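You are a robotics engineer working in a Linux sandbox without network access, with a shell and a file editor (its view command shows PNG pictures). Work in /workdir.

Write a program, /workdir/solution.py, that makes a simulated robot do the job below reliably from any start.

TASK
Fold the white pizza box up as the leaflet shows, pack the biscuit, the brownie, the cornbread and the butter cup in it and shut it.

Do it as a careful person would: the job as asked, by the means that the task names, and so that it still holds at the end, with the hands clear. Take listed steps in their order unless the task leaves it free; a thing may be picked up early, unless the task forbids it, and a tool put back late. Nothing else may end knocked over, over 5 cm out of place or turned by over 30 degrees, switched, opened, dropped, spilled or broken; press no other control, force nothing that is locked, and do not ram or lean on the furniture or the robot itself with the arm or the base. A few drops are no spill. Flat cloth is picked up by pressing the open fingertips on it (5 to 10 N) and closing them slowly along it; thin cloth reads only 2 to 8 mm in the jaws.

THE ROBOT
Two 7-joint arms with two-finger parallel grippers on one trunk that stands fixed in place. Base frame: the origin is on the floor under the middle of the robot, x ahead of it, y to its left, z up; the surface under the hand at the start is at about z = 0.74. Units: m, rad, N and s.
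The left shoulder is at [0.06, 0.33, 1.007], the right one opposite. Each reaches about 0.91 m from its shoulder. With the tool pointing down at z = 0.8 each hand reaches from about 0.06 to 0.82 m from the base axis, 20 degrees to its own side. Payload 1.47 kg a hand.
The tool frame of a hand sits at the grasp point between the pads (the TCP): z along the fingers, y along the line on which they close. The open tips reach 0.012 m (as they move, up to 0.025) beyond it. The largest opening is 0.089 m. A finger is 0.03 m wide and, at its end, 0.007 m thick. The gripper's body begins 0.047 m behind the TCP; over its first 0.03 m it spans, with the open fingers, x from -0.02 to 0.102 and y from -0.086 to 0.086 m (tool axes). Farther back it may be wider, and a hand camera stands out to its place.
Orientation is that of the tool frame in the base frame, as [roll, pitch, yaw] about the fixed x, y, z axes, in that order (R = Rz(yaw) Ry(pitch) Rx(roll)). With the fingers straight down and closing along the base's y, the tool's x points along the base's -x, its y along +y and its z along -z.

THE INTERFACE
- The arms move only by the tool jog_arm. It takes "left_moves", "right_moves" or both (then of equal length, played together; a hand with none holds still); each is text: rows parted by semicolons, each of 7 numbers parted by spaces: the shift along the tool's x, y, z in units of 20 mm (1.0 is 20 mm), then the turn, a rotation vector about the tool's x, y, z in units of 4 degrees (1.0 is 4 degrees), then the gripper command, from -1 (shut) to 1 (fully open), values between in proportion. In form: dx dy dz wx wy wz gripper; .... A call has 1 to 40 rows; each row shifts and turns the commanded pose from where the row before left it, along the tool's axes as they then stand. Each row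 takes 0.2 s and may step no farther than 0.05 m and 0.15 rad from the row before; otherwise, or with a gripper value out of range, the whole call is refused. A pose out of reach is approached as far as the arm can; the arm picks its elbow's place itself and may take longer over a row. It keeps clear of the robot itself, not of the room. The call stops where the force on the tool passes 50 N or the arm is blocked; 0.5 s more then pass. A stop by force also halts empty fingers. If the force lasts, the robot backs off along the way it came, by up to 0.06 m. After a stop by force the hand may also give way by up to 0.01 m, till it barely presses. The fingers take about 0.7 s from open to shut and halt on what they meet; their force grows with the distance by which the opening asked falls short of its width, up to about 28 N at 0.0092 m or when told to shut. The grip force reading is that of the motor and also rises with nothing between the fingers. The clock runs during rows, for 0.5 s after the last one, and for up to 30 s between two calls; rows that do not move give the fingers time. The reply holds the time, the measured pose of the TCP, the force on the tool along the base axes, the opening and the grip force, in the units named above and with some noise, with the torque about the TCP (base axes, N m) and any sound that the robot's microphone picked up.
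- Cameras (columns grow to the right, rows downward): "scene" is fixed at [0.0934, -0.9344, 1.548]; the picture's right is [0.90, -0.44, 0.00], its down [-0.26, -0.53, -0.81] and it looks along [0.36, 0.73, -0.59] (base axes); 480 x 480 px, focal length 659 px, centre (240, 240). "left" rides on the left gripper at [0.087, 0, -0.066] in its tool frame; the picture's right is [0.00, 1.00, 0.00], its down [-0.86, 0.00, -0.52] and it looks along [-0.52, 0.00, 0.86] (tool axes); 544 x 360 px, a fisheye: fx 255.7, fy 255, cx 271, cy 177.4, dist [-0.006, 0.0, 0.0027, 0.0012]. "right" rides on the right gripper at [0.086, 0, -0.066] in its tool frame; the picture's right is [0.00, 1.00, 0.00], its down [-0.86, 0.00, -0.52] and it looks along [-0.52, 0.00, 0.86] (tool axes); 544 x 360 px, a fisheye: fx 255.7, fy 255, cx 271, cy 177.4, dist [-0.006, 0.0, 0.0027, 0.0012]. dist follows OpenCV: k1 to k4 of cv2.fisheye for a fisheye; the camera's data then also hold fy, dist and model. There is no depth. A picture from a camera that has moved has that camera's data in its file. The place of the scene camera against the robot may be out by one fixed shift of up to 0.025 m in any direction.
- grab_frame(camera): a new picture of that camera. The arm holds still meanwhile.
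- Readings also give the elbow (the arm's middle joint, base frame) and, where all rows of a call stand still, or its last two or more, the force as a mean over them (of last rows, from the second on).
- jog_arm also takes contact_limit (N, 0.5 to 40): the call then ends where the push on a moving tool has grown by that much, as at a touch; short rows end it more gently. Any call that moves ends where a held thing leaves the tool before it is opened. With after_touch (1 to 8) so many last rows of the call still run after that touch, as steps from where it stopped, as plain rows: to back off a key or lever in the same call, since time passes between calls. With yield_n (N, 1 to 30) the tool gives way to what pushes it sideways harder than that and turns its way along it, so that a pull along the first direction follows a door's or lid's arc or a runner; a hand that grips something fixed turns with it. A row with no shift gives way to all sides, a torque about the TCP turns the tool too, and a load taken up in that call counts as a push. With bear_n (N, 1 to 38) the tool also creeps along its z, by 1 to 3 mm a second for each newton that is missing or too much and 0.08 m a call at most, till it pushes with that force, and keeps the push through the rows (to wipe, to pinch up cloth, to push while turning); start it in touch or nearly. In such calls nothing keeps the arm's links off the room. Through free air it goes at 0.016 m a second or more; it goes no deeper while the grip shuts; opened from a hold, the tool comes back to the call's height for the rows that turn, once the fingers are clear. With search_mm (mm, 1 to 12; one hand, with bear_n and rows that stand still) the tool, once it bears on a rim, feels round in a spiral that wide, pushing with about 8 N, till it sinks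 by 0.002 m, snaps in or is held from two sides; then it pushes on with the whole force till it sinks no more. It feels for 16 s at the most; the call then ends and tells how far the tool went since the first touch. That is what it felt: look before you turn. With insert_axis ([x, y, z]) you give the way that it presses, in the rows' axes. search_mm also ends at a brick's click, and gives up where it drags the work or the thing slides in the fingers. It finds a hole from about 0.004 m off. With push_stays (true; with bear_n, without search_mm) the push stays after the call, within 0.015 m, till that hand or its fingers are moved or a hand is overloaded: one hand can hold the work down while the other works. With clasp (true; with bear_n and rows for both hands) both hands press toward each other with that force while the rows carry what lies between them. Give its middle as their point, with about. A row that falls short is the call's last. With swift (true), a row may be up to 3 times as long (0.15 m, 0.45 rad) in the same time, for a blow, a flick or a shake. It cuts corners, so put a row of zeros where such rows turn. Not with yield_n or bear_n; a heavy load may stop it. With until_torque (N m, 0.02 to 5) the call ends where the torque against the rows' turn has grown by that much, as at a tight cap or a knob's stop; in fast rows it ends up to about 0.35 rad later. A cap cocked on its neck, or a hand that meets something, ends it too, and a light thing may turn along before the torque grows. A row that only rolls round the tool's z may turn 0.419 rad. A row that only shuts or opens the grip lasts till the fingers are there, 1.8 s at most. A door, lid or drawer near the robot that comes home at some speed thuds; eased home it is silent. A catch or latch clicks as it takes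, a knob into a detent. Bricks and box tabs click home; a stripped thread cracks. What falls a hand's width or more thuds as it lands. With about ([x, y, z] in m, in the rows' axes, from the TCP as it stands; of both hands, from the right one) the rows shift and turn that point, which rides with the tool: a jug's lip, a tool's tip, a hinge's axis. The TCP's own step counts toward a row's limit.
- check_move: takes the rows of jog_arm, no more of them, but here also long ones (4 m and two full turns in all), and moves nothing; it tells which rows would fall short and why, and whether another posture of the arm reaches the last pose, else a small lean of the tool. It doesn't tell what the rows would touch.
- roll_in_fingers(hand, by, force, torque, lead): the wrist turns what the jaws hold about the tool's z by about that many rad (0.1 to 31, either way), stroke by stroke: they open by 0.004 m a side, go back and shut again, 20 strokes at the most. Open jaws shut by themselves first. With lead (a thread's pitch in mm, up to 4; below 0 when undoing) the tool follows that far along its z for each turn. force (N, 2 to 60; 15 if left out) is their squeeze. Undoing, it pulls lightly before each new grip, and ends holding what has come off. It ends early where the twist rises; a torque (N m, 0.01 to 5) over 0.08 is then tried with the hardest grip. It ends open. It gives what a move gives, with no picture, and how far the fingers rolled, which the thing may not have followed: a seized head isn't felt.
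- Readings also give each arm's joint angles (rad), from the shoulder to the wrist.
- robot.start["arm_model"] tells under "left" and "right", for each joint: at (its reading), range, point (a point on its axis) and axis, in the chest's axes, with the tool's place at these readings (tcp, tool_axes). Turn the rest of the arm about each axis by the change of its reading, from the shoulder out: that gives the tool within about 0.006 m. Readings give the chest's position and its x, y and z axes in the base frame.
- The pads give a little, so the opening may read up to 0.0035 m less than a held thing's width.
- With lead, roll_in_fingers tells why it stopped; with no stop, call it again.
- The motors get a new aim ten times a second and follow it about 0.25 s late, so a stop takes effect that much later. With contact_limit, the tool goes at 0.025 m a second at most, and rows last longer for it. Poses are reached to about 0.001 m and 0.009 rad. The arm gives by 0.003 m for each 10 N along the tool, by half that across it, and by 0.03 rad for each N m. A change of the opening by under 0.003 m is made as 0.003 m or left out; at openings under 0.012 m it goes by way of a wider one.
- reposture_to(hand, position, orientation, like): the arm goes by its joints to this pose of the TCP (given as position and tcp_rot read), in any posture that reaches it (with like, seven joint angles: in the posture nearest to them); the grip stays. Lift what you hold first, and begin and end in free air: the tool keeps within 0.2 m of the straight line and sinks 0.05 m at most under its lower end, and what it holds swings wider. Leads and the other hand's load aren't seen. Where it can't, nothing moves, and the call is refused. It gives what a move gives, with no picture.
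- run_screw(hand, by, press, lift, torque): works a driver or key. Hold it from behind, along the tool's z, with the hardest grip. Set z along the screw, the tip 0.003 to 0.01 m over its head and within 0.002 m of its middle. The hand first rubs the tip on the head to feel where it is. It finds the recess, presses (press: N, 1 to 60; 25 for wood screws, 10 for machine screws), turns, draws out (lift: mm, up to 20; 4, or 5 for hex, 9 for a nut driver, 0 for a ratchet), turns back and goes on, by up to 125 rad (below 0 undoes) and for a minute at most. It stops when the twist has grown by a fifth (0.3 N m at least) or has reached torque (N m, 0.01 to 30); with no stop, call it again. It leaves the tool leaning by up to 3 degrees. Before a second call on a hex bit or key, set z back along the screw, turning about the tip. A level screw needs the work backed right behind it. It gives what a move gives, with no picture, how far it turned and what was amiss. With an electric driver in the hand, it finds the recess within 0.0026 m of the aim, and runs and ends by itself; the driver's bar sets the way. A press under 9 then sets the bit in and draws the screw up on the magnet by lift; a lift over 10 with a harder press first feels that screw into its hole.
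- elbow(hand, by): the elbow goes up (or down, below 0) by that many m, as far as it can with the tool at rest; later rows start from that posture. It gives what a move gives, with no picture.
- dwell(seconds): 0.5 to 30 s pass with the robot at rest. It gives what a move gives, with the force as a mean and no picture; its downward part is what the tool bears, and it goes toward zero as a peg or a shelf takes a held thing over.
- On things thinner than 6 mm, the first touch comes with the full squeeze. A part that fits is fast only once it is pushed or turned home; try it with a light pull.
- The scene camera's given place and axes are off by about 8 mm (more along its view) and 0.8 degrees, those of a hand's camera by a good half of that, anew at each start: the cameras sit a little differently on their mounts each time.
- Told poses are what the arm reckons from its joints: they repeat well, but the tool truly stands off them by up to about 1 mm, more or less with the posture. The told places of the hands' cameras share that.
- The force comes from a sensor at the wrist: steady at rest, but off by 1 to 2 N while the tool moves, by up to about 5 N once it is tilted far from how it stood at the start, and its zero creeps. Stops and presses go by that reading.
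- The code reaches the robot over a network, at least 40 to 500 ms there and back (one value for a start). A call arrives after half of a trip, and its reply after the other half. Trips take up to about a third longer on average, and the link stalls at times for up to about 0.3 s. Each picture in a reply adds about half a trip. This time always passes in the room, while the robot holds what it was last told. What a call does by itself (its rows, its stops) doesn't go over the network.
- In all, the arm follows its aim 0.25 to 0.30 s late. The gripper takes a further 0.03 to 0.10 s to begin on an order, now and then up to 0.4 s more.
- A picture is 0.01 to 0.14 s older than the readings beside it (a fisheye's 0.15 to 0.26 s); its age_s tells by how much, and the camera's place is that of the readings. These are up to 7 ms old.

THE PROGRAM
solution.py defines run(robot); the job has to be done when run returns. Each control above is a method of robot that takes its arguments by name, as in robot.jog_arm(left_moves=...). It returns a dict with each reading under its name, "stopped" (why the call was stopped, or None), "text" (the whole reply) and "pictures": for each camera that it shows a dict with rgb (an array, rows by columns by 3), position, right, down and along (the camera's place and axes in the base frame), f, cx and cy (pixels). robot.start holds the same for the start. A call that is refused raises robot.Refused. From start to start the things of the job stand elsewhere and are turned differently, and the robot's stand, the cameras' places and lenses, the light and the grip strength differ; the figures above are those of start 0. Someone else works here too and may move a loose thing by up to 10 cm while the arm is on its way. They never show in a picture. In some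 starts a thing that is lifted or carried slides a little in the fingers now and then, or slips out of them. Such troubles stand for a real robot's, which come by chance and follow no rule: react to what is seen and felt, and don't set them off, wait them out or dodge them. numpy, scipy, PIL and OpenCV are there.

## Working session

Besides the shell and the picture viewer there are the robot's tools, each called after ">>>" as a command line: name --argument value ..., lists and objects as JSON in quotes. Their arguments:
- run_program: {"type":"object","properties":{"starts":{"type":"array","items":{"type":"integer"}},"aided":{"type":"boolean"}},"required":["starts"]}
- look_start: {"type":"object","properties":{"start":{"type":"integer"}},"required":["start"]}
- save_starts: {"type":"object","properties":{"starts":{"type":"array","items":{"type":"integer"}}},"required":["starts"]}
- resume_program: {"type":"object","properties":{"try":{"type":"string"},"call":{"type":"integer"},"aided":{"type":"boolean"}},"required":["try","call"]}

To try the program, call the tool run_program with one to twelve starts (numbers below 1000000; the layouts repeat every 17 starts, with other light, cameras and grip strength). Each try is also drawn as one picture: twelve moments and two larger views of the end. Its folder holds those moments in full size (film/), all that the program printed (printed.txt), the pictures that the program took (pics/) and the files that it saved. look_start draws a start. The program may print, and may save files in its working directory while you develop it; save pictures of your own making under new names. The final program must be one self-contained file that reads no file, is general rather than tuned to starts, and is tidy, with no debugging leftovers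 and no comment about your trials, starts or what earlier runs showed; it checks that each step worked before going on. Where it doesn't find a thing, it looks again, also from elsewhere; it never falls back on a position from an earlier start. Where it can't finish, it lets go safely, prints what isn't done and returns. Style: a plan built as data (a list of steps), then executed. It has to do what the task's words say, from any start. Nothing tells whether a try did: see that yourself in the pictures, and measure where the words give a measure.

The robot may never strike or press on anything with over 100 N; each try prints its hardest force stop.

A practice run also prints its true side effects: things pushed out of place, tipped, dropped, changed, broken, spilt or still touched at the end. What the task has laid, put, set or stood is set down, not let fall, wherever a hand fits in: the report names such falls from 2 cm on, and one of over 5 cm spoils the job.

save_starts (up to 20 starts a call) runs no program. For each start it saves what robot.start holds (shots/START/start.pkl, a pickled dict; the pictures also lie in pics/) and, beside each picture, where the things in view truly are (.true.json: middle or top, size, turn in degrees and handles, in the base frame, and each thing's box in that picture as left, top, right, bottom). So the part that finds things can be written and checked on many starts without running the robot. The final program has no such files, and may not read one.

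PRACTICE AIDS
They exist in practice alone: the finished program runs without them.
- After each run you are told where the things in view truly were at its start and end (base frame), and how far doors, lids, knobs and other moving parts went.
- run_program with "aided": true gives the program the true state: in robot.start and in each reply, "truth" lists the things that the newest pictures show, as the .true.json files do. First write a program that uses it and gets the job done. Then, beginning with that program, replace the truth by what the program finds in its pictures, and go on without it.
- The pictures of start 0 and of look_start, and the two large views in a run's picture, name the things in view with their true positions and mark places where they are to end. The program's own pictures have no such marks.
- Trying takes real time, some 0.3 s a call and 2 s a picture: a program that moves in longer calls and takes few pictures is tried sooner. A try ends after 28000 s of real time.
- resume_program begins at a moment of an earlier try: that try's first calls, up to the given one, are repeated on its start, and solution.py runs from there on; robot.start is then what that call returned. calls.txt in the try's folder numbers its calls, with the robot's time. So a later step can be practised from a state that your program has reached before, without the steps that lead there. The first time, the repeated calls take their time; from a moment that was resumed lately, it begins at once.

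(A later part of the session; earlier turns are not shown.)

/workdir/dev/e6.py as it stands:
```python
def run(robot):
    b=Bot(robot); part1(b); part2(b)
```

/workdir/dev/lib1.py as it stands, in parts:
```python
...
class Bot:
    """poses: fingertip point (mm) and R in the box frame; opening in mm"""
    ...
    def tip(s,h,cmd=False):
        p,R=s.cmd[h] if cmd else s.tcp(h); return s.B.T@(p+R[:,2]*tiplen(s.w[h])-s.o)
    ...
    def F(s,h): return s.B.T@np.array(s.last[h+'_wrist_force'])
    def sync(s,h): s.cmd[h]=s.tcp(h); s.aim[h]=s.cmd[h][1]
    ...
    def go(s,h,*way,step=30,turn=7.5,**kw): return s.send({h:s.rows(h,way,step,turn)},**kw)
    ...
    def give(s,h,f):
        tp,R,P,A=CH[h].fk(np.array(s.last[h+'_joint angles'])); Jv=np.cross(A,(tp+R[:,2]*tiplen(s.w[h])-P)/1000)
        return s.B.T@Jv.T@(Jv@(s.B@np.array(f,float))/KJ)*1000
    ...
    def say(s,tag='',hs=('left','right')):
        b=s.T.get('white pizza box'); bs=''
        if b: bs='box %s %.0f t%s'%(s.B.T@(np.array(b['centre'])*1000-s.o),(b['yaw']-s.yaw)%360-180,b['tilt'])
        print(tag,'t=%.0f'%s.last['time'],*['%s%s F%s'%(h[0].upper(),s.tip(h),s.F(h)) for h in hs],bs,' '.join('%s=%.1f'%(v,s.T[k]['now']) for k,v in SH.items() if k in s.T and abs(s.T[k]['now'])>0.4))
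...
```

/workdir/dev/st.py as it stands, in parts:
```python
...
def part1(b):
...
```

```bash
cd /workdir && ls . dev runs && cat dev/lib1.py
```

```text
.:
dev
pics
runs
shots
solution.py
start0
tmp

dev:
e1.py
e2.py
e3.py
e4.py
e5.py
e6.py
e7.py
e8.py
fake.py
lay2.py
layouts.pkl
layouts.py
lib0.py
lib1.py
show.py
st.py
vis.py

runs:
002_start0
003_start0
004_start0
005_start0
006_start0
007_start0
008_start0
009_start0
010_start0
011_start0
012_start0
013_start0
014_start0
015_start0
016_start0
017_start0
018_start0
019_start0
020_start1
020_start12
020_start4
021_start0
022_start1
022_start12
022_start4
023_start0
import numpy as np, cv2, pickle, time
from scipy.spatial.transform import Rotation as Rot
np.set_printoptions(precision=1, suppress=True, linewidth=200)
rad=np.radians
def unit(v):
    v=np.asarray(v,float); return v/np.linalg.norm(v)
def rot(axis,deg): return Rot.from_rotvec(unit(axis)*rad(deg)).as_matrix()
X,Y,Z=np.eye(3)
def down(az,lean=0,toward=0):
    "tool down, camera side at azimuth az; body leans by lean toward azimuth toward"
    R=rot(Z,az)@np.diag([1.,-1,-1])
    return rot(rot(Z,toward)@Y,lean)@R
def tiplen(w):
    y=35.465-(88.9-w)/2
    return 12+np.sqrt(55.0**2-y*y)-42.04
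LOG=open('log.txt','w')
_print=print
def print(*a): _print(*a,file=LOG,flush=True)
class Chain:
    def __init__(s,m,chest):
        s.at=np.array(m['at']); s.pt=(np.array(m['point'])+chest)*1000; s.ax=np.array([unit(a) for a in m['axis']]); s.rng=np.array(m['range'])
        s.p=(np.array(m['tcp'])+chest)*1000; s.R=Rot.from_matrix(np.array(m['tool_axes']).T).as_matrix()
    def fk(s,q):
        R=np.eye(3); t=np.zeros(3); P=[];A=[]
        for Rj,p,a in zip(Rot.from_rotvec(s.ax*(q-s.at)[:,None]).as_matrix(),s.pt,s.ax):
            P.append(R@p+t); A.append(R@a); t=t+R@(p-Rj@p); R=R@Rj
        return R@s.p+t,R@s.R,np.array(P),np.array(A)
    def ik(s,p,R,q):
        q=np.array(q,float)
        for i in range(80):
            p1,R1,P,A=s.fk(q); e=np.r_[(p-p1)/300,Rot.from_matrix(R@R1.T).as_rotvec()]
            if np.abs(e).max()<1e-4: break
            J=np.vstack([np.cross(A,p1-P).T/300,A.T]); J[:,2]=0
            dq=J.T@np.linalg.solve(J@J.T+1e-3*np.eye(6),e); q+=dq*min(1,0.3/np.abs(dq).max())
        return q,np.abs(e).max()
ARM={'left': {'at': [0.91211, -0.65415, -0.51138, 2.20034, -0.30124, 1.53362, -2.63545], 'range': [[-3.05433, 3.05433], [-2.02458, 2.05949], [-3.05433, 3.05433], [-0.05236, 3.15905], [-3.05433, 3.05433], [-1.65806, 3.10669], [-3.05433, 3.05433]], 'point': [[0.06, 0.33, 0.0], [0.06, 0.33, 0.0], [-0.0491, 0.471, 0.2325], [-0.0066, 0.458, 0.2604], [0.3066, 0.3112, 0.3212], [0.3066, 0.3112, 0.3212], [0.373, 0.2744, 0.2241]], 'axis': [[0.0, 0.0, -1.0], [0.7908, 0.6121, 0.0], [0.3725, -0.4812, -0.7935], [0.4519, 0.8409, -0.2978], [-0.8745, 0.4835, 0.0382], [0.4838, 0.8752, -0.0013], [0.0015, 0.0007, 1.0]], 'slides': [False, False, False, False, False, False, False], 'tcp': [0.3727, 0.2743, 0.0743], 'tool_axes': [[-1.0, -0.0011, 0.0015], [-0.0011, 1.0, -0.0007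], [-0.0015, -0.0007, -1.0]]}, 'right': {'at': [0.61942, -0.12043, -0.10594, 1.94796, -0.01292, 1.31406, -2.6241], 'range': [[-3.05433, 3.05433], [-2.02458, 2.05949], [-3.05433, 3.05433], [-0.05236, 3.15905], [-3.05433, 3.05433], [-1.65806, 3.10669], [-3.05433, 3.05433]], 'point': [[0.06, -0.33, 0.0], [0.06, -0.33, 0.0], [0.0314, -0.3504, 0.2909], [0.0768, -0.3249, 0.2971], [0.3823, -0.1521, 0.2849], [0.3823, -0.1521, 0.2849], [0.4482, -0.1145, 0.1878]], 'axis': [[0.0, 0.0, 1.0], [-0.5806, 0.8142, 0.0], [-0.0977, -0.0697, 0.9928], [-0.4919, 0.8706, 0.0127], [0.8404, 0.4785, -0.2546], [-0.4948, 0.869, 0.0001], [-0.0006, -0.0002, -1.0]], 'slides': [False, False, False, False, False, False, False], 'tcp': [0.4481, -0.1145, 0.038], 'tool_axes': [[-1.0, -0.0001, 0.0006], [-0.0001, 1.0, -0.0002], [-0.0006, -0.0002, -1.0]]}}
CH={h:Chain(ARM[h],np.array([0,0,1.007])) for h in ARM}
KJ=np.array([900,800,700,750,350,350,300.])
SH={'right side':'rs','left side':'ls','right front ear':'rfe','left front ear':'lfe','right back ear':'rbe','left back ear':'lbe','front wall':'fw','wall top':'wt','inner wall':'iw','back wall':'bw','lid':'lid','right lid wing':'rw','left lid wing':'lw','lid flap':'fl'}
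class Bot:
    """poses: fingertip point (mm) and R in the box frame; opening in mm"""
    def __init__(s,robot):
        s.r=robot; s.last=dict(robot.start); s.w={h:round(s.last[h+'_gripper_width']*1000) for h in('left','right')} if 'left_position' in s.last else None
        if s.w is None:
            s.last.update(robot.dwell(seconds=0.5)); s.w={h:round(s.last[h+'_gripper_width']*1000) for h in('left','right')}
        s.cmd={h:s.tcp(h) for h in s.w}; s.pics=[]; s.aim={h:s.cmd[h][1] for h in s.w}; s.hist=[]; s.T={}; s.note(s.last)
    def note(s,o):
        s.last.update(o); s.T={t['name'].replace('white pizza box ',''):t for t in o.get('truth',[])} or s.T
    def setbox(s,o=None,yaw=None):
        if o is None:
            t=s.T['white pizza box']; o=np.array(t['centre'][:2])*1000; yaw=t['yaw']-180
        s.o=np.array([o[0],o[1],740.]); s.B=rot(Z,yaw); s.yaw=(yaw+180)%360-180
    def tcp(s,h): return np.array(s.last[h+'_position'])*1000,Rot.from_euler('xyz',s.last[h+'_tcp_rot']).as_matrix()
    def tip(s,h,cmd=False):
        p,R=s.cmd[h] if cmd else s.tcp(h); return s.B.T@(p+R[:,2]*tiplen(s.w[h])-s.o)
    def R(s,h): return s.B.T@s.cmd[h][1]
    def F(s,h): return s.B.T@np.array(s.last[h+'_wrist_force'])
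    def sync(s,h): s.cmd[h]=s.tcp(h); s.aim[h]=s.cmd[h][1]
    def rows(s,h,way,step=30,turn=7.5,n=None):
        p0,R0=s.cmd[h]; out=[]; w=s.w[h]
        for wp in way:
            if not isinstance(wp,tuple): wp=(wp,)
            t,R,w1,f=(wp+(None,None,None))[:4]
            R=s.aim[h] if R is None else s.B@R
            s.aim[h]=R
            w=w if w1 is None else w1
            p=s.o+s.B@np.asarray(t,float)-R[:,2]*tiplen(w)
            if f is not None:
                tp,_,P,A=CH[h].fk(np.array(s.last[h+'_joint angles'])); tp=tp+R[:,2]*tiplen(w)
                Jv=np.cross(A,(tp-P)/1000); dq=Jv@(s.B@np.array(f,float))/KJ
                R1=Rot.from_rotvec(A.T@dq).as_matrix()@R
                p=p+Jv.T@dq*1000+(R-R1)[:,2]*tiplen(w); R=R1
            rv=Rot.from_matrix(R0.T@R).as_rotvec()
            k=n or int(max(1,np.ceil(np.linalg.norm(p-p0)/step),np.ceil(np.degrees(np.linalg.norm(rv))/turn)))
            for i in range(k):
                Ri=R0@Rot.from_rotvec(rv*i/k).as_matrix()
                out.append([*(Ri.T@(p-p0)/k/20),*(np.degrees(rv/k)/4),min(1,w/44.4-1)])
            p0,R0=p,R
        s.cmd[h]=(p0,R0); s.w[h]=w
        return out
    def send(s,rows,**kw):
        n=max(len(r) for r in rows.values())
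        for h,r in rows.items(): r+= [[0]*6+[r[-1][6]]]*(n-len(r))
        for i in range(0,n,40):
            o=s.r.jog_arm(**{h+'_moves':';'.join(' '.join('%.5f'%v for v in x) for x in r[i:i+40]) for h,r in rows.items()},**kw)
            s.note(o)
            extra=[l for l in o['text'].split('\n') if not l.startswith(('left_','right_','chest','time','left joints','right joints','stops so far'))]
            extra=[l[:150] for l in extra if 'by as much as was asked' not in l]
            if extra: print('   !!',extra)
            if o['stopped'] or 'out of reach' in o['text']:
                for h in rows: s.sync(h)
                if 'contact_limit' not in kw: s.say(); raise RuntimeError('stopped')
                break
        s.hist.append((dict(s.cmd),list(rows),{k:v for k,v in o.items() if k!='pictures'})); pass
        return o
    def go(s,h,*way,step=30,turn=7.5,**kw): return s.send({h:s.rows(h,way,step,turn)},**kw)
    def still(s,h,n=2,**kw): return s.send({h:[[0]*6+[min(1,s.w[h]/44.4-1)]]*n},**kw)
    def dwell(s,t=0.5): s.note(s.r.dwell(seconds=t))
    def az(s,h):
        "unwrapped camera azimuth in box frame"
        R=s.cmd[h][1]; z=R[:,2]; ax=np.cross(z,-Z)
        if np.linalg.norm(ax)>1e-6: R=rot(ax,np.degrees(np.arccos(-z[2])))@R
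        a=np.degrees(np.arctan2(R[1,0],R[0,0])); q=np.degrees(s.last[h+'_joint angles'][6]); p=s.cmd[h][0]
        sg=1 if h=='left' else -1
        est=np.degrees(np.arctan2(p[1]-sg*330,p[0]-60))+sg*q
        return est+(a-est+180)%360-180-s.yaw
    def fly(s,h,t,az,lean=0,toward=0,w=None,z=120):
        "up, over with turn (az unwrapped), no descent"
        t0=s.tip(h,True); a0=s.az(h); way=[]
        if t0[2]<z: t0=np.array([t0[0],t0[1],z]); way.append((t0,))
        t1=np.array([t[0],t[1],max(z,t[2])]); k=int(abs(az-a0)//60)+1
        for i in range(1,k+1): way.append((t0+(t1-t0)*i/k,down(a0+(az-a0)*i/k,lean*i/k,toward),w))
        if t[2]<z-10: way.append((np.array([t[0],t[1],max(t[2],min(z,62))]),))
        s.go(h,*way)
        if t[2]<z:
            o=s.go(h,np.array(t,float),step=5,contact_limit=4)
            if o['stopped']: raise RuntimeError('touched on the way down')
    def posture(s,h,t,az,lean=0,toward=0,w=None):
        if w is not None and w!=s.w[h]: s.w[h]=w; s.still(h,1)
        R=s.B@down(az,lean,toward); p=s.o+s.B@np.array(t,float)-R[:,2]*tiplen(s.w[h]); sg=1 if h=='left' else -1
        a=np.arctan2(p[1]-sg*330,p[0]-60)
        q,e=CH[h].ik(p,R,[-sg*a,0.1,0,1.8,0,1.2,sg*(rad(az+s.yaw)-a)])
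        o=s.r.reposture_to(hand=h,position=list(p/1000),orientation=list(Rot.from_matrix(R).as_euler('xyz')),like=list(q)); s.note(o); s.cmd[h]=(p,R)
        print('posture',h,np.degrees(q),'%.4f'%e,np.degrees(s.last[h+'_joint angles']),o['stopped'])
    def give(s,h,f):
        tp,R,P,A=CH[h].fk(np.array(s.last[h+'_joint angles'])); Jv=np.cross(A,(tp+R[:,2]*tiplen(s.w[h])-P)/1000)
        return s.B.T@Jv.T@(Jv@(s.B@np.array(f,float))/KJ)*1000
    def hold(s,h,f=30):
        t=s.tip(h,True); s.go(h,[t[0],t[1],-4],step=3,contact_limit=3); ax=s.give(h,-Z)*[.65,.65,1]
        s.ax=s.axis(h,ax); s.still(h,10,bear_n=f,push_stays=True,insert_axis=s.ax); s.say('hold %s'%(ax/ax[2]*10),[h])
    def axis(s,h,ax): return list(s.cmd[h][1].T@s.B@unit(ax))
    def track(s):
        s.snap('scene'); t=s.T['white pizza box']; o=np.array(t['centre'][:2])*1000; yaw=t['yaw']-180
        if 'lid' in s.T and abs(s.T['back wall']['now'] if 'back wall' in s.T else 0)<60 and abs(s.T['lid']['now'])<20:
            d=o-np.array(s.T['lid']['centre'][:2])*1000; yaw=np.degrees(np.arctan2(-d[0],d[1]))
        s.setbox(o,yaw)
    def letgo(s,h,dz=15):
        s.sync(h); s.go(h,s.tip(h)+[0,0,dz],step=4); s.sync(h)
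    def check(s,ways):
        keep=dict(s.cmd),dict(s.w); rows={h:s.rows(h,w,n=1) for h,w in ways.items()}; s.cmd,s.w=keep
        n=max(len(r) for r in rows.values())
        for h,r in rows.items(): r+= [[0]*6+[r[-1][6]]]*(n-len(r))
        return s.r.check_move(**{h+'_moves':';'.join(' '.join('%.5f'%v for v in x) for x in r) for h,r in rows.items()})
    def q(s,h): return np.degrees(s.last[h+'_joint angles'])
    def say(s,tag='',hs=('left','right')):
        b=s.T.get('white pizza box'); bs=''
        if b: bs='box %s %.0f t%s'%(s.B.T@(np.array(b['centre'])*1000-s.o),(b['yaw']-s.yaw)%360-180,b['tilt'])
        print(tag,'t=%.0f'%s.last['time'],*['%s%s F%s'%(h[0].upper(),s.tip(h),s.F(h)) for h in hs],bs,' '.join('%s=%.1f'%(v,s.T[k]['now']) for k,v in SH.items() if k in s.T and abs(s.T[k]['now'])>0.4))
    def snap(s,*cams):
        for c in cams:
            o=s.r.grab_frame(camera=c); s.note(o); s.pics.append(dict(o['pictures'][c],truth=o.get('truth'),name=c))
        if type(s.r).__name__!='Fake': pickle.dump(s.pics,open('pics.pkl','wb'))
```

```bash
cd /workdir && cat dev/st.py dev/e6.py; cat dev/fake.py; cat dev/show.py; cat dev/vis.py
```

```text
L,R='left','right'
cs=lambda a:np.cos(rad(a)); sn=lambda a:np.sin(rad(a))
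def polar(b,h,t):
    p=(b.o+b.B@np.array(t,float))[:2]-[60,330 if h==L else -330]
    return np.hypot(*p),np.degrees(np.arctan2(p[1],p[0]))-b.yaw
def ease(b,h,t,lim=700):
    r,a=polar(b,h,t); return max(0,r-lim)/4.3,a+180
def corner(Rr,d):
    "fingertip corner that leads along d"
    return Rr@(np.array([15.3,6.3,0])*np.clip((d@Rr)*8,-1,1))
def lift(b,h,E,d,az,path,f=12,lean0=0):
    "path: (dp,lean,push,fz)"
    d=np.array(d,float); a=np.cross(Z,d); E=np.array([E[0],E[1],0.]); k=corner(down(az),d)
    def wp(c,lean=0,push=0,fz=0):
        Q=rot(a,-lean-lean0); return (c-Q@k,Q@down(az),None,push*d+fz*Z)
    b.fly(h,wp(E-7*d+5*Z)[0],az,-lean0,np.degrees(np.arctan2(d[1],d[0])),z=70)
    o=b.go(h,wp(E-7*d-4*Z),step=2.5,contact_limit=2.5)
    t=E+Z*(max(b.tip(h)[2]-wp(E)[0][2],-0.7) if o['stopped'] else 0.5)
    b.go(h,wp(t-7*d+.5*Z),wp(t),wp(t,0,f,-f/4.5),step=2); b.say('pre',[h])
    b.go(h,*[wp(t+dp,*r) for dp,*r in path],step=6); b.say('lifted',[h])
def side_at(sg,V,a,az,lean=0,f=0):
    "sg -1 near, +1 far"
    d=-sg*X; e=-d*cs(a)+Z*sn(a); n=-d*sn(a)-Z*cs(a)
    Q=rot(np.cross(Z,d),-lean)
    c=np.array([91*sg,V,1.4])+1.4*n+(e*47.5-5*Q@Z if a<90-lean else e*np.interp(a,[90,120],[42,40]))
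    return (c-Q@corner(down(az),d),Q@down(az),None,-n*f)
def side(b,sg,V,az=-40):
    r=47; d=-sg*X; lean=np.clip((700-polar(b,R,[154*sg,V,0])[0])/5,0,15 if sg<0 else 0)
    arc=lambda a:d*r*(1-cs(a))+Z*r*sn(a)
    lift(b,R,[139*sg,V],d,az,[(arc(a),np.clip(a-4,0,lean),np.interp(a,[0,10,20,45],[13,17,17,8]),np.interp(a,[0,12,45],[-2,1.5,1])) for a in (2,4,6,9,12,15,18,22,26,30,35,40,45)],13)
    b.go(R,*[side_at(sg,V,a,az,np.clip(120-a,0,lean),3) for a in np.linspace(55,140,10)]); b.dwell(6); b.say('peak',[R])
    b.go(R,*[side_at(sg,V,a,az) for a in (120,100,80,65)]); b.say('back')
def ear(b,h,su,sv,az,top=162):
    H=np.array([91*su,93*sv,10.]); R0=down(az)
    def at(a,out=0,z=0):
        e=sv*Y*cs(a)-su*X*sn(a); n=su*X*cs(a)+sv*Y*sn(a); m=abs(n@R0)
        t=H+38*e+n*(1.4+out+max(15*m[0]+6.3*m[1],8*m[0]+12.5*m[1]))+z*Z
        return t,down(az,*ease(b,h,t))
    t=at(0,22)[0]; b.fly(h,t,az,*ease(b,h,t),z=75)
    b.go(h,*[at(a) for a in np.linspace(0,top,12)],step=14); b.say('ear',[h])
    b.dwell(2); b.go(h,*[at(a) for a in (140,120,100,80,60)],at(60,0,65)); b.say('ear',[h])
def front(b):
    r=85; arc=lambda a:-Y*r*(1-cs(a))+Z*r*sn(a)
    lift(b,L,[-87,96.5+r],X,40,[(arc(a),np.clip(2*(a-2),0,25),6,np.interp(a,[0,15],[-1,2])) for a in (1.5,3,5,8,11,14,18,22,26,30,35,40,45,50,55,60)],6)
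    b.go(L,b.tip(L,True)-18*X,b.tip(L,True)-18*X+30*Z); b.say('off')
def fw_at(U,fw,wt,iw,lean,w=0,s=36,f=0):
    e=lambda a:Y*cs(a)+Z*sn(a); T=fw+wt+iw; n=e(T-90); Q=rot(X,-lean)
    c=np.array([U,96.5,1.4])+48*e(fw)+7*e(fw+wt)+1.4*n+(42.5*e(T)-5*Q@Z if T<90-lean else s*e(T))
    y=Q@Y; k=np.clip(0.5+(n@y)*2,0,1)
    if w is None: w=max(0,(np.array([U,98.5,45])-c)@y-6.3*k)
    return (c+y*(w/2+6.3*k),Q@down(0),w,-n*f)
def roll(b,U=-40):
    b.fly(L,fw_at(U,20,0,0,30)[0]+15*Y,0,30,90,z=100)
    b.go(L,*[fw_at(U,a,0,0,30,f=2) for a in np.linspace(20,90,10)]); b.say('up')
    b.go(L,fw_at(U,90,8,6,30,f=3)); b.dwell(5); b.say('up')
    b.snap('scene','right')
    for wt,iw,lean,w in [(30,12,30,14),(50,12,30,25),(70,12,28,45),(90,12,25,None),(92,30,18,None),(92,45,10,None),(92,60,5,None),(90,75,0,None),(90,90,0,8)]:
        b.go(L,fw_at(U,90,wt,iw,lean,w,f=5 if iw<40 else 2 if iw<70 else 0),step=4); b.say('roll %d %d w%.0f'%(wt,iw,b.last['left_gripper_width']*1000),[L])
    b.snap('scene','right')
def part1(b):
    b.track(); b.posture(R,[-120,-160,160],-40,w=0); b.posture(L,[-20,150,140],90,25,115,w=0)
    b.fly(L,[35,25,14],90,25,115); b.hold(L,26); b.track()
    side(b,-1,-15)
    b.fly(R,[-100,-170,90],-40,z=90)
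    du=polar(b,R,[161,-15,0])[0]-700
    if du>0: b.go(L,b.tip(L,True)-(du+8)*X,step=5,bear_n=12,insert_axis=b.ax); b.say('dragged',[L])
    b.letgo(L); b.track(); b.fly(L,[-40,20,14],90,25,110,z=25); b.hold(L,30); b.track()
    b.fly(R,[130,-130,90],-40,z=90); side(b,1,-20); b.track()
    ear(b,R,1,-1,-60); b.fly(R,[-100,-150,80],-60,z=75); ear(b,R,-1,-1,-60)
    b.fly(R,[0,-50,14],-90,20,-90,z=80); b.hold(R,25); b.letgo(L); b.track()
    b.fly(L,[0,130,80],90,z=80); ear(b,L,1,1,60); ear(b,L,-1,1,60); b.snap('scene','right')
def part2(b):
    b.letgo(R); b.fly(R,[0,25,14],-90,20,-90,z=25); b.hold(R,30); b.track()
    front(b); b.track(); roll(b)
def run(robot):
    b=Bot(robot); part1(b); part2(b)
"""kinematic stand-in: reports reach problems and arm-arm clearance"""
import sys,os,pickle,numpy as np,traceback
from scipy.spatial.transform import Rotation as Rot
os.chdir('/workdir/tmp')
G={}; exec(open('../dev/lib1.py').read(),G); CH=G['CH']; tiplen=G['tiplen']
LAY=pickle.load(open('../dev/layouts.pkl','rb'))
def boxes(w):
    t=tiplen(w); z=lambda h:24.5-h
    return np.array([[-15,15,-12-w/2,12+w/2,t-45,t],[-15,15,-49-.42*w,49+.42*w,t-80,t-52],[-33,33,-52,52,z(175),z(71)],[70,102,-20,20,z(110),z(73)],[33,85,-8,8,z(150),z(110)],[-62,-30,-20,20,z(150),z(105)]])
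def pts(B):
    g=np.array([[i,j,k] for i in (0,.25,.5,.75,1) for j in (0,.25,.5,.75,1) for k in (0,.33,.66,1)])
    return np.vstack([b[::2]+g*(b[1::2]-b[::2]) for b in B])
def shape(h,q,w):
    p,R,P,A=CH[h].fk(q); f=p-R[:,2]*175; k=p-R[:,2]*247
    seg=lambda a,b,n:a+np.linspace(0,1,n)[:,None]*(b-a)
    return p,R,boxes(w),np.vstack([seg(f,k,4),seg(k,P[5],4),seg(P[5],P[3],14),seg(P[3],P[1],8)])
def sdf(s,X):
    p,R,B,C=s; x=(X-p)@R
    d=np.linalg.norm(np.maximum(np.maximum(B[:,None,::2]-x,x-B[:,None,1::2]),0),axis=2).min(0)
    return np.minimum(d,np.linalg.norm(X[:,None]-C,axis=2).min(1)-48)
def clear(a,b):
    return min(min(sdf(y,x[0]+pts(x[2])@x[1].T).min(),sdf(y,x[3]).min()-48) for x,y in((a,b),(b,a)))
class Fake:
    class Refused(Exception): pass
    def __init__(s,n):
        s.start=pickle.load(open(f'../shots/{n}/start.pkl','rb')); T=dict(LAY[n])
        for k in G['SH']: T['white pizza box '+k]={'name':'white pizza box '+k,'now':0,'centre':None}
        del T['white pizza box lid']; s.truth=list(T.values()); s.start['truth']=s.truth; s.t=0
        s.q={h:np.array(s.start[h+'_joint angles']) for h in CH}; s.w={h:88.8 for h in CH}; s.rep={}
        s.pose={h:(np.array(s.start[h+'_position'])*1000,Rot.from_euler('xyz',s.start[h+'_tcp_rot']).as_matrix()) for h in CH}
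    def out(s,stop=None):
        o={'time':s.t,'stopped':stop,'text':'','truth':s.truth,'pictures':s.start['pictures']}
        for h,(p,R) in s.pose.items(): o.update({h+'_position':p/1000,h+'_tcp_rot':Rot.from_matrix(R).as_euler('xyz'),h+'_joint angles':s.q[h],h+'_gripper_width':s.w[h]/1000,h+'_wrist_force':[0,0,0],h+'_moment':[0,0,0],h+'_grasp_force':0})
        return o
    def put(s,h,p,R,like=None):
        q=np.array(s.q[h] if like is None else like); q[2]=0; s.pose[h]=(p,R); s.q[h],e=CH[h].ik(p,R,q); return e
    def look(s,hs,e):
        tag='>'.join('%s:%d'%(f.name,f.lineno) for f in traceback.extract_stack() if f.filename=='sol' and f.name not in('send','go','fly','still'))
        r=s.rep.setdefault(tag,[999,0,0,0]); r[0]=min(r[0],clear(*[shape(h,s.q[h],s.w[h]) for h in CH])); r[1]=max(r[1],e*300)
        for h in hs:
            P=CH[h].fk(s.q[h])[2]; r[2]=max(r[2],np.linalg.norm(P[5]-P[1])); r[3]=max(r[3],abs(np.degrees(s.q[h][6])))
            if (s.q[h]<CH[h].rng[:,0]).any() or (s.q[h]>CH[h].rng[:,1]).any(): r[1]=99
    def jog_arm(s,left_moves=None,right_moves=None,contact_limit=None,**kw):
        M={h:[np.array(r.split(),float) for r in m.split(';')] for h,m in(('left',left_moves),('right',right_moves)) if m}; s.t+=1
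        for i in range(len(list(M.values())[0])):
            e=0; s.t+=.2
            for h in M:
                r=M[h][i]; p,R=s.pose[h]; s.w[h]=(r[6]+1)*44.4; p=p+R@r[:3]*20; R=R@Rot.from_rotvec(np.radians(r[3:6]*4)).as_matrix(); e=max(e,s.put(h,p,R))
                if contact_limit:
                    s.t+=max(0,np.linalg.norm(r[:3])*20/25-.2)
                    if p[2]+R[2,2]*tiplen(s.w[h])-15*abs(R[2,0])-(6.3+s.w[h]/2)*abs(R[2,1])<740: return s.out('touch')
            s.look(M,e)
        return s.out()
    def reposture_to(s,hand,position,orientation,like=None):
        s.t+=5; s.look([hand],s.put(hand,np.array(position)*1000,Rot.from_euler('xyz',orientation).as_matrix(),like)); return s.out()
    def dwell(s,seconds): s.t+=seconds; return s.out()
    def grab_frame(s,camera): return s.out()
if __name__=='__main__':
    src=open('../solution.py').read(); tot={}
    for n in eval(sys.argv[1]):
        S={}; exec(compile(src,'sol','exec'),S); f=Fake(n)
        try: S['run'](f)
        except Exception: print(n,traceback.format_exc()[-400:])
        for k,r in f.rep.items(): tot.setdefault(k,[]).append((n,*r))
    print('time %.0f'%f.t)
    for k,v in tot.items():
        v=np.array(v); i=[v[:,1].argmin(),v[:,2].argmax(),v[:,3].argmax(),v[:,4].argmax()]; bad=[v[i[0],1]<15,v[i[1],2]>1,v[i[2],3]>632,v[i[3],4]>130]
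        if any(bad): print(k,*['%s %.0f(#%d)'%(t,v[j,c+1],v[j,0]) for c,(t,j,x) in enumerate(zip(('clear','ikerr','wrist','q7'),i,bad)) if x])
import sys,glob,cv2,numpy as np,os
run=sorted(glob.glob('/workdir/runs/*'))[-1] if len(sys.argv)<2 or sys.argv[1]=='-' else glob.glob('/workdir/runs/%s_*'%sys.argv[1])[0]
fs=[f for f in sorted(glob.glob(run+'/pics/*.png')) if not os.path.basename(f).startswith('000')]
if len(sys.argv)>2: fs=eval('fs[%s]'%sys.argv[2]) if ':' in sys.argv[2] else [fs[int(i)] for i in sys.argv[2].split(',')]
cols=int(sys.argv[3]) if len(sys.argv)>3 else 3
sc=float(sys.argv[4]) if len(sys.argv)>4 else 1
ims=[]
for f in fs:
    i=cv2.imread(f)
    if 'scene' in f: i=cv2.resize(i[120:420,30:483],(544,360),interpolation=cv2.INTER_CUBIC)
    else: i=cv2.rotate(i,cv2.ROTATE_180)
    i=cv2.resize(i,None,fx=sc,fy=sc,interpolation=cv2.INTER_CUBIC)
    cv2.putText(i,os.path.basename(f)[:-4],(4,14),0,0.5,(0,0,255),1); ims.append(i)
while len(ims)%cols: ims.append(ims[0]*0)
cv2.imwrite('/workdir/tmp/a.png',np.vstack([np.hstack(ims[k:k+cols]) for k in range(0,len(ims),cols)])); print(run,len(fs))
import numpy as np, cv2
def project(cam,P):
    P=np.asarray(P,float); d=P-np.asarray(cam['position'])
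    x=d@np.asarray(cam['right']); y=d@np.asarray(cam['down']); z=d@np.asarray(cam['along'])
    if cam.get('model')=='fisheye':
        r=np.hypot(x,y)+1e-12; th=np.arctan2(r,z); k=cam['dist']; t2=th*th
        s=th*(1+t2*(k[0]+t2*(k[1]+t2*(k[2]+t2*k[3]))))/r
        return np.stack([cam['cx']+cam['f']*x*s,cam['cy']+cam['fy']*y*s],-1)
    return np.stack([cam['cx']+cam['f']*x/z,cam['cy']+cam['f']*y/z],-1)
def ortho(cam,o,eu,ev,ur,vr,res):
    u=np.arange(ur[0],ur[1],res); v=np.arange(vr[0],vr[1],res)
    P=np.asarray(o)+u[None,:,None]*np.asarray(eu)+v[:,None,None]*np.asarray(ev)
    q=project(cam,P).astype(np.float32)
    return cv2.remap(cam['rgb'],q[...,0],q[...,1],cv2.INTER_CUBIC)
def grid(im,ur,vr,res,step=0.01):
    im=np.ascontiguousarray(im); ov=im.copy()
    for k in range(int(np.ceil(ur[0]/step)),int(ur[1]/step)+1):
        x=int(round((k*step-ur[0])/res)); cv2.line(ov,(x,0),(x,im.shape[0]),(255,0,0) if k%5 else (0,0,255),1)
        if k%2==0: cv2.putText(im,str(int(round(k*step*1000))),(x-10,12),0,0.38,(0,0,255),1);cv2.putText(ov,str(int(round(k*step*1000))),(x-10,12),0,0.38,(0,0,255),1)
    for k in range(int(np.ceil(vr[0]/step)),int(vr[1]/step)+1):
        y=int(round((k*step-vr[0])/res)); cv2.line(ov,(0,y),(im.shape[1],y),(255,0,0) if k%5 else (0,0,255),1)
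        if k%2==0: cv2.putText(im,str(int(round(k*step*1000))),(0,y+4),0,0.38,(0,0,255),1);cv2.putText(ov,str(int(round(k*step*1000))),(0,y+4),0,0.38,(0,0,255),1)
    return cv2.addWeighted(im,0.75,ov,0.25,0)
```

View /workdir/start0/pics/000_scene.png

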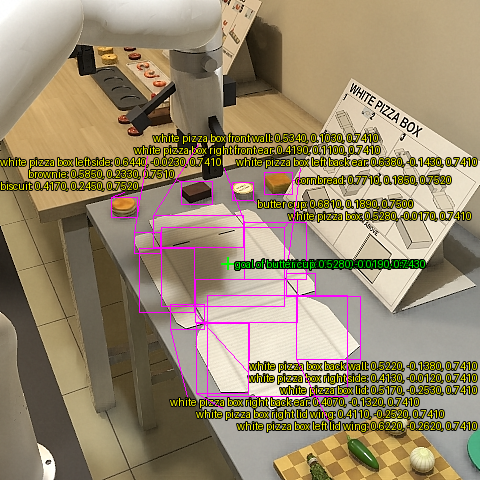

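```bash
cd /workdir && ls runs/023_start0 runs/023_start0/* | head -60; cat runs/023_start0/log.txt | head -60; cat dev/e8.py
```

```text
runs/023_start0/calls.txt
runs/023_start0/film.png
runs/023_start0/hist.pkl
runs/023_start0/log.txt
runs/023_start0/pics.pkl
runs/023_start0/printed.txt
runs/023_start0/solution.py

runs/023_start0:
calls.txt
film
film.png
hist.pkl
log.txt
pics
pics.pkl
printed.txt
solution.py

runs/023_start0/film:
00_0s.png
01_22s.png
02_36s.png
03_53s.png
04_66s.png
05_85s.png
06_97s.png
07_110s.png
08_131s.png
09_157s.png
10_175s.png
11_203s.png

runs/023_start0/pics:
000_left.json
000_left.png
000_right.json
000_right.png
000_scene.json
000_scene.png
012_scene.json
012_scene.png
022_scene.json
022_scene.png
032_scene.json
032_scene.png
042_scene.json
042_scene.png
052_scene.json
052_scene.png
062_scene.json
062_scene.png
072_scene.json
072_scene.png
082_scene.json
082_scene.png
091_scene.json
091_scene.png
100_scene.json
100_scene.png
posture right [ 28.6 -22.1   0.  139.3   0.   62.9  31.3] 0.0000 [ 28.1 -22.1   0.3 139.3   0.4  62.7  30.9] None
posture left [ 13.4  10.3   0.  119.5  33.3  46.   78.2] 0.0000 [ 15.2  10.2  -1.9 119.5  33.6  46.1  78.1] None
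hold [ 3.9 -1.9 10. ] t=22 L[70.1 -0.   8.7] F[-0.1 -1.4 32.6] box [ 1.  -0.5  1. ] -0 t0 
0 0 6 0 0 (-139.5 -0.0|-7.3 2.8|-0.0)(-139.7 1.3|-6.9 -0.9|1.3)(-139.4 3.5|-7.4 -1.7|3.9)(-138.8 6.8|-7.0 -2.3|7.9)
0 0 10 0 0 (-139.3 0.4|-9.0 0.9|-0.0)(-139.1 2.4|-9.8 -1.3|2.2)(-138.8 4.9|-8.1 -1.7|5.2)(-138.4 7.3|-8.8 -2.4|8.1)
0 0 15 0 0 (-138.8 0.3|-13.5 -0.5|0.0)(-138.2 2.0|-13.4 -1.1|2.3)(-137.9 5.4|-12.2 -1.6|6.1)(-137.5 7.6|-12.6 -2.3|9.1)
0 0 10 1.2 0 (-139.0 1.2|-9.8 0.3|0.1)(-138.8 2.8|-9.5 -1.4|2.1)(-138.5 5.4|-9.5 -1.6|5.4)(-138.0 8.6|-9.1 -2.4|9.0)
-4 0 10 0 0 (-138.5 0.4|-8.2 -0.5|0.1)(-138.5 2.4|-8.3 -1.1|2.6)(-138.1 4.7|-8.6 -0.1|5.4)(-137.7 7.3|-8.7 -2.2|8.5)
-12 0 10 0 0 (-138.8 0.7|-8.3 -0.1|0.2)(-138.8 2.3|-8.4 -1.0|2.4)(-138.6 4.3|-9.0 -1.7|4.8)(-138.0 7.9|-9.4 -1.9|9.1)
-30 0 10 0 0 (-138.2 0.5|-6.9 -0.6|0.5)(-137.8 2.6|-7.3 -1.3|2.7)(-137.5 4.9|-7.3 -1.7|5.6)(-137.2 7.8|-7.0 -2.7|9.2)
0 8 10 0 0 (-133.4 5.6|0.0 -0.2|-0.0)(-132.8 9.5|0.3 0.2|-0.0)(-132.5 11.9|0.1 0.0|-0.0)(-132.3 15.9|0.4 -0.3|-0.0)
0 -8 10 0 0 (-139.8 0.2|-10.6 3.3|-0.0)(-139.4 2.1|-9.4 -0.6|2.1)(-139.4 4.0|-10.3 -1.0|4.6)(-138.9 6.8|-9.8 -1.8|7.8)
0 0 10 0 88 (-139.2 0.3|-8.7 1.1|0.0)(-139.2 2.5|-8.6 -1.1|2.8)(-138.8 4.8|-8.4 -1.9|5.5)(-138.4 7.8|-9.0 -2.3|8.7)
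0 0 10 0 30 (-139.1 0.6|-8.9 0.1|0.0)(-139.2 2.2|-8.8 -1.2|2.2)(-139.0 4.5|-9.3 -1.8|4.7)(-138.4 7.2|-10.0 -2.2|8.2)
-90 0 8 0 88 (-134.6 4.4|0.0 -0.3|-0.0)(-133.3 8.2|0.0 -0.1|-0.0)(-132.9 10.8|0.1 0.0|-0.0)(-131.7 14.2|0.0 -0.3|-0.0)
-90 0 8 0 0 (-138.7 0.2|-7.1 1.0|0.0)(-139.0 2.5|-7.3 -1.0|2.9)(-138.6 4.1|-7.7 -1.7|4.7)(-138.2 6.7|-8.3 -2.0|7.9)
0 2 10 0 0 (-139.0 1.2|-8.6 -0.1|0.2)(-138.7 3.1|-8.6 -0.8|2.3)(-138.5 5.9|-8.6 -1.4|5.8)(-138.1 8.6|-10.3 -2.1|8.6)
def run(robot):
    b=Bot(robot); b.setbox([528,-17.5],-2.7)
    b.posture(R,[-150,-150,200],0,w=0); b.posture(L,[20,150,140],90,25,100,w=0)
    b.fly(L,[70,0,14],90,25,100); b.hold(L,30)
    def st(): return '(%.1f %.1f|%.1f %.1f|%.1f)'%(*(b.tip(R)+Q@off)[[0,2]],*b.F(R)[[0,2]],b.T['right side']['now'])
    for az,lean,P,z,w in [(0,0,6,0,0),(0,0,10,0,0),(0,0,15,0,0),(0,0,10,1.2,0),(-4,0,10,0,0),(-12,0,10,0,0),(-30,0,10,0,0),(0,8,10,0,0),(0,-8,10,0,0),(0,0,10,0,88),(0,0,10,0,30),(-90,0,8,0,88),(-90,0,8,0,0),(0,2,10,0,0)]:
        b.track(); R0=down(az); Q=rot(Y,-lean); off=X*(reach(R0,X) if not(az==-90 and w) else -w/2)
        wp=lambda c,f=0,fz=0:(np.array(c,float)-Q@off,Q@R0,w,[f,0,fz])
        b.go(R,wp([-145,-10,12])); b.go(R,wp([-145,-10,-3]),step=3,contact_limit=2.5); z0=(b.tip(R)+Q@off)[2]+z; s=''
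        b.go(R,wp([-145,-10,z0+.3]),wp([-139,-10,z0]),wp([-139,-10,z0],P,-2.5 if z==0 else -1.5),step=2); s+=st()
        for dz in (2.5,5,8):
            b.go(R,wp([-139+dz*dz/94,-10,z0+dz],P,-1+dz/4),step=1); s+=st()
        print(az,lean,P,z,w,s)
        b.go(R,wp([-146,-10,12]),wp([-130,-10,12]),wp([-130,-10,z0+1.5-z]),wp([-130,-10,12]),step=8)
```

```bash
cd /workdir && python3 - <<'E'
s=open('dev/lib1.py').read()
s=s.replace("""        s.sync(h); s.go(h,s.tip(h)+[0,0,dz],step=4); s.sync(h)""","""        s.sync(h); g=s.give(h,Z*max(0,s.F(h)[2]))*[.65,.65,1]; s.go(h,s.tip(h)+g,s.tip(h)+g+[0,0,dz],step=4); s.sync(h); s.say('letgo',[h])""")
open('dev/lib1.py','w').write(s)
open('dev/e6.py','w').write("def run(robot):\n    b=Bot(robot); part1(b)\n")
E
cat dev/lib1.py dev/st.py dev/e6.py > solution.py; python3 dev/fake.py "[0]"
```

```text
time 159
run:228>part1:213>posture:119 q7 170(#0)
run:228>part1:215>side:183 clear 6(#0)
run:228>part1:215>side:184 clear 15(#0)
run:228>part1:221>ear:192 clear 2(#0)
```

>>> run_program --starts '[0]' --aided true

```text
start 0: the program ran to its end; ended at 161 s after 66 calls; force stops 0; side effects: pie box is still touched; picture: runs/024_start0/film.png
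truly, at the start (base frame, m): white pizza box middle [0.528, -0.017, 0.741], turned 177.0 degrees; biscuit middle [0.417, 0.245, 0.752], turned -11.0 degrees; white pizza box inside top [0.528, -0.019, 0.743], turned 177.0 degrees; brownie middle [0.585, 0.233, 0.751], turned 6.0 degrees; cornbread middle [0.771, 0.185, 0.752], turned 85.0 degrees; butter cup middle [0.681, 0.189, 0.75], turned 15.0 degrees; white pizza box right back ear middle [0.407, -0.132, 0.741], turned to 0.0 degrees (shut 90.0, open 0.0); white pizza box back wall middle [0.522, -0.138, 0.741], turned to -0.0 degrees (shut 90.0, open 0.0); white pizza box right side middle [0.413, -0.012, 0.741], turned to 0.0 degrees (shut 90.0, open 0.0); white pizza box right lid wing middle [0.411, -0.252, 0.741], turned to 0.0 degrees (shut 90.0, open 0.0); white pizza box lid middle [0.517, -0.253, 0.741], turned to 0.0 degrees (shut 90.0, open 0.0); white pizza box left back ear middle [0.638, -0.143, 0.741], turned to 0.0 degrees (shut 90.0, open 0.0); white pizza box left side middle [0.644, -0.023, 0.741], turned to 0.0 degrees (shut 90.0, open 0.0); white pizza box right front ear middle [0.419, 0.11, 0.741], turned to -0.0 degrees (shut 90.0, open 0.0); white pizza box left lid wing middle [0.622, -0.262, 0.741], turned to 0.0 degrees (shut 90.0, open 0.0); white pizza box front wall middle [0.534, 0.103, 0.741], turned to -0.0 degrees (shut 90.0, open 0.0)
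truly, at the end (base frame, m): white pizza box middle [0.528, -0.017, 0.741], turned 178.0 degrees; biscuit middle [0.417, 0.245, 0.752], turned -11.0 degrees; white pizza box inside top [0.528, -0.019, 0.743], turned 178.0 degrees; brownie middle [0.585, 0.233, 0.751], turned 6.0 degrees; cornbread middle [0.771, 0.185, 0.752], turned 85.0 degrees; butter cup middle [0.681, 0.189, 0.75], turned 15.0 degrees; white pizza box back wall middle [0.523, -0.138, 0.741], turned to 0.0 degrees (shut 90.0, open 0.0); white pizza box right front ear middle [0.418, 0.11, 0.742], turned to 0.0 degrees (shut 90.0, open 0.0); white pizza box front wall middle [0.533, 0.103, 0.742], turned to 0.0 degrees (shut 90.0, open 0.0); white pizza box wall top middle [0.534, 0.131, 0.742], turned to -0.0 degrees (shut 90.0, open 0.0); white pizza box inner wall middle [0.535, 0.158, 0.742], turned to -0.0 degrees (shut 90.0, open 0.0); white pizza box right side middle [0.413, -0.013, 0.742], turned to 0.0 degrees (shut 90.0, open 0.0); white pizza box left side middle [0.644, -0.022, 0.743], turned to 3.8 degrees (shut 90.0, open 0.0); white pizza box right back ear middle [0.408, -0.133, 0.742], turned to 0.0 degrees (shut 90.0, open 0.0); white pizza box left back ear middle [0.639, -0.142, 0.743], turned to 0.0 degrees (shut 90.0, open 0.0); white pizza box lid middle [0.519, -0.253, 0.741], turned to -0.0 degrees (shut 90.0, open 0.0)
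truly, parts that move: white pizza box right back ear turns from 90 (shut) to 0 (open) degrees: 0 at the start, 0 to 0 on the way, 0 at the end; white pizza box back wall turns from 90 (shut) to 0 (open) degrees: -0 at the start, -0 to -0 on the way, 0 at the end; white pizza box right side turns from 90 (shut) to 0 (open) degrees: 0 at the start, 0 to 0.6 on the way, 0 at the end; white pizza box right lid wing turns from 90 (shut) to 0 (open) degrees: 0 at the start, 0 to 0 on the way, 0 at the end; white pizza box lid turns from 90 (shut) to 0 (open) degrees: 0 at the start, 0 to 0 on the way, -0 at the end; white pizza box left back ear turns from 90 (shut) to 0 (open) degrees: 0 at the start, 0 to 0 on the way, 0 at the end; white pizza box left side turns from 90 (shut) to 0 (open) degrees: 0 at the start, 0 to 3.8 on the way, 3.8 at the end; white pizza box right front ear turns from 90 (shut) to 0 (open) degrees: -0 at the start, -0 to -0 on the way, 0 at the end
```

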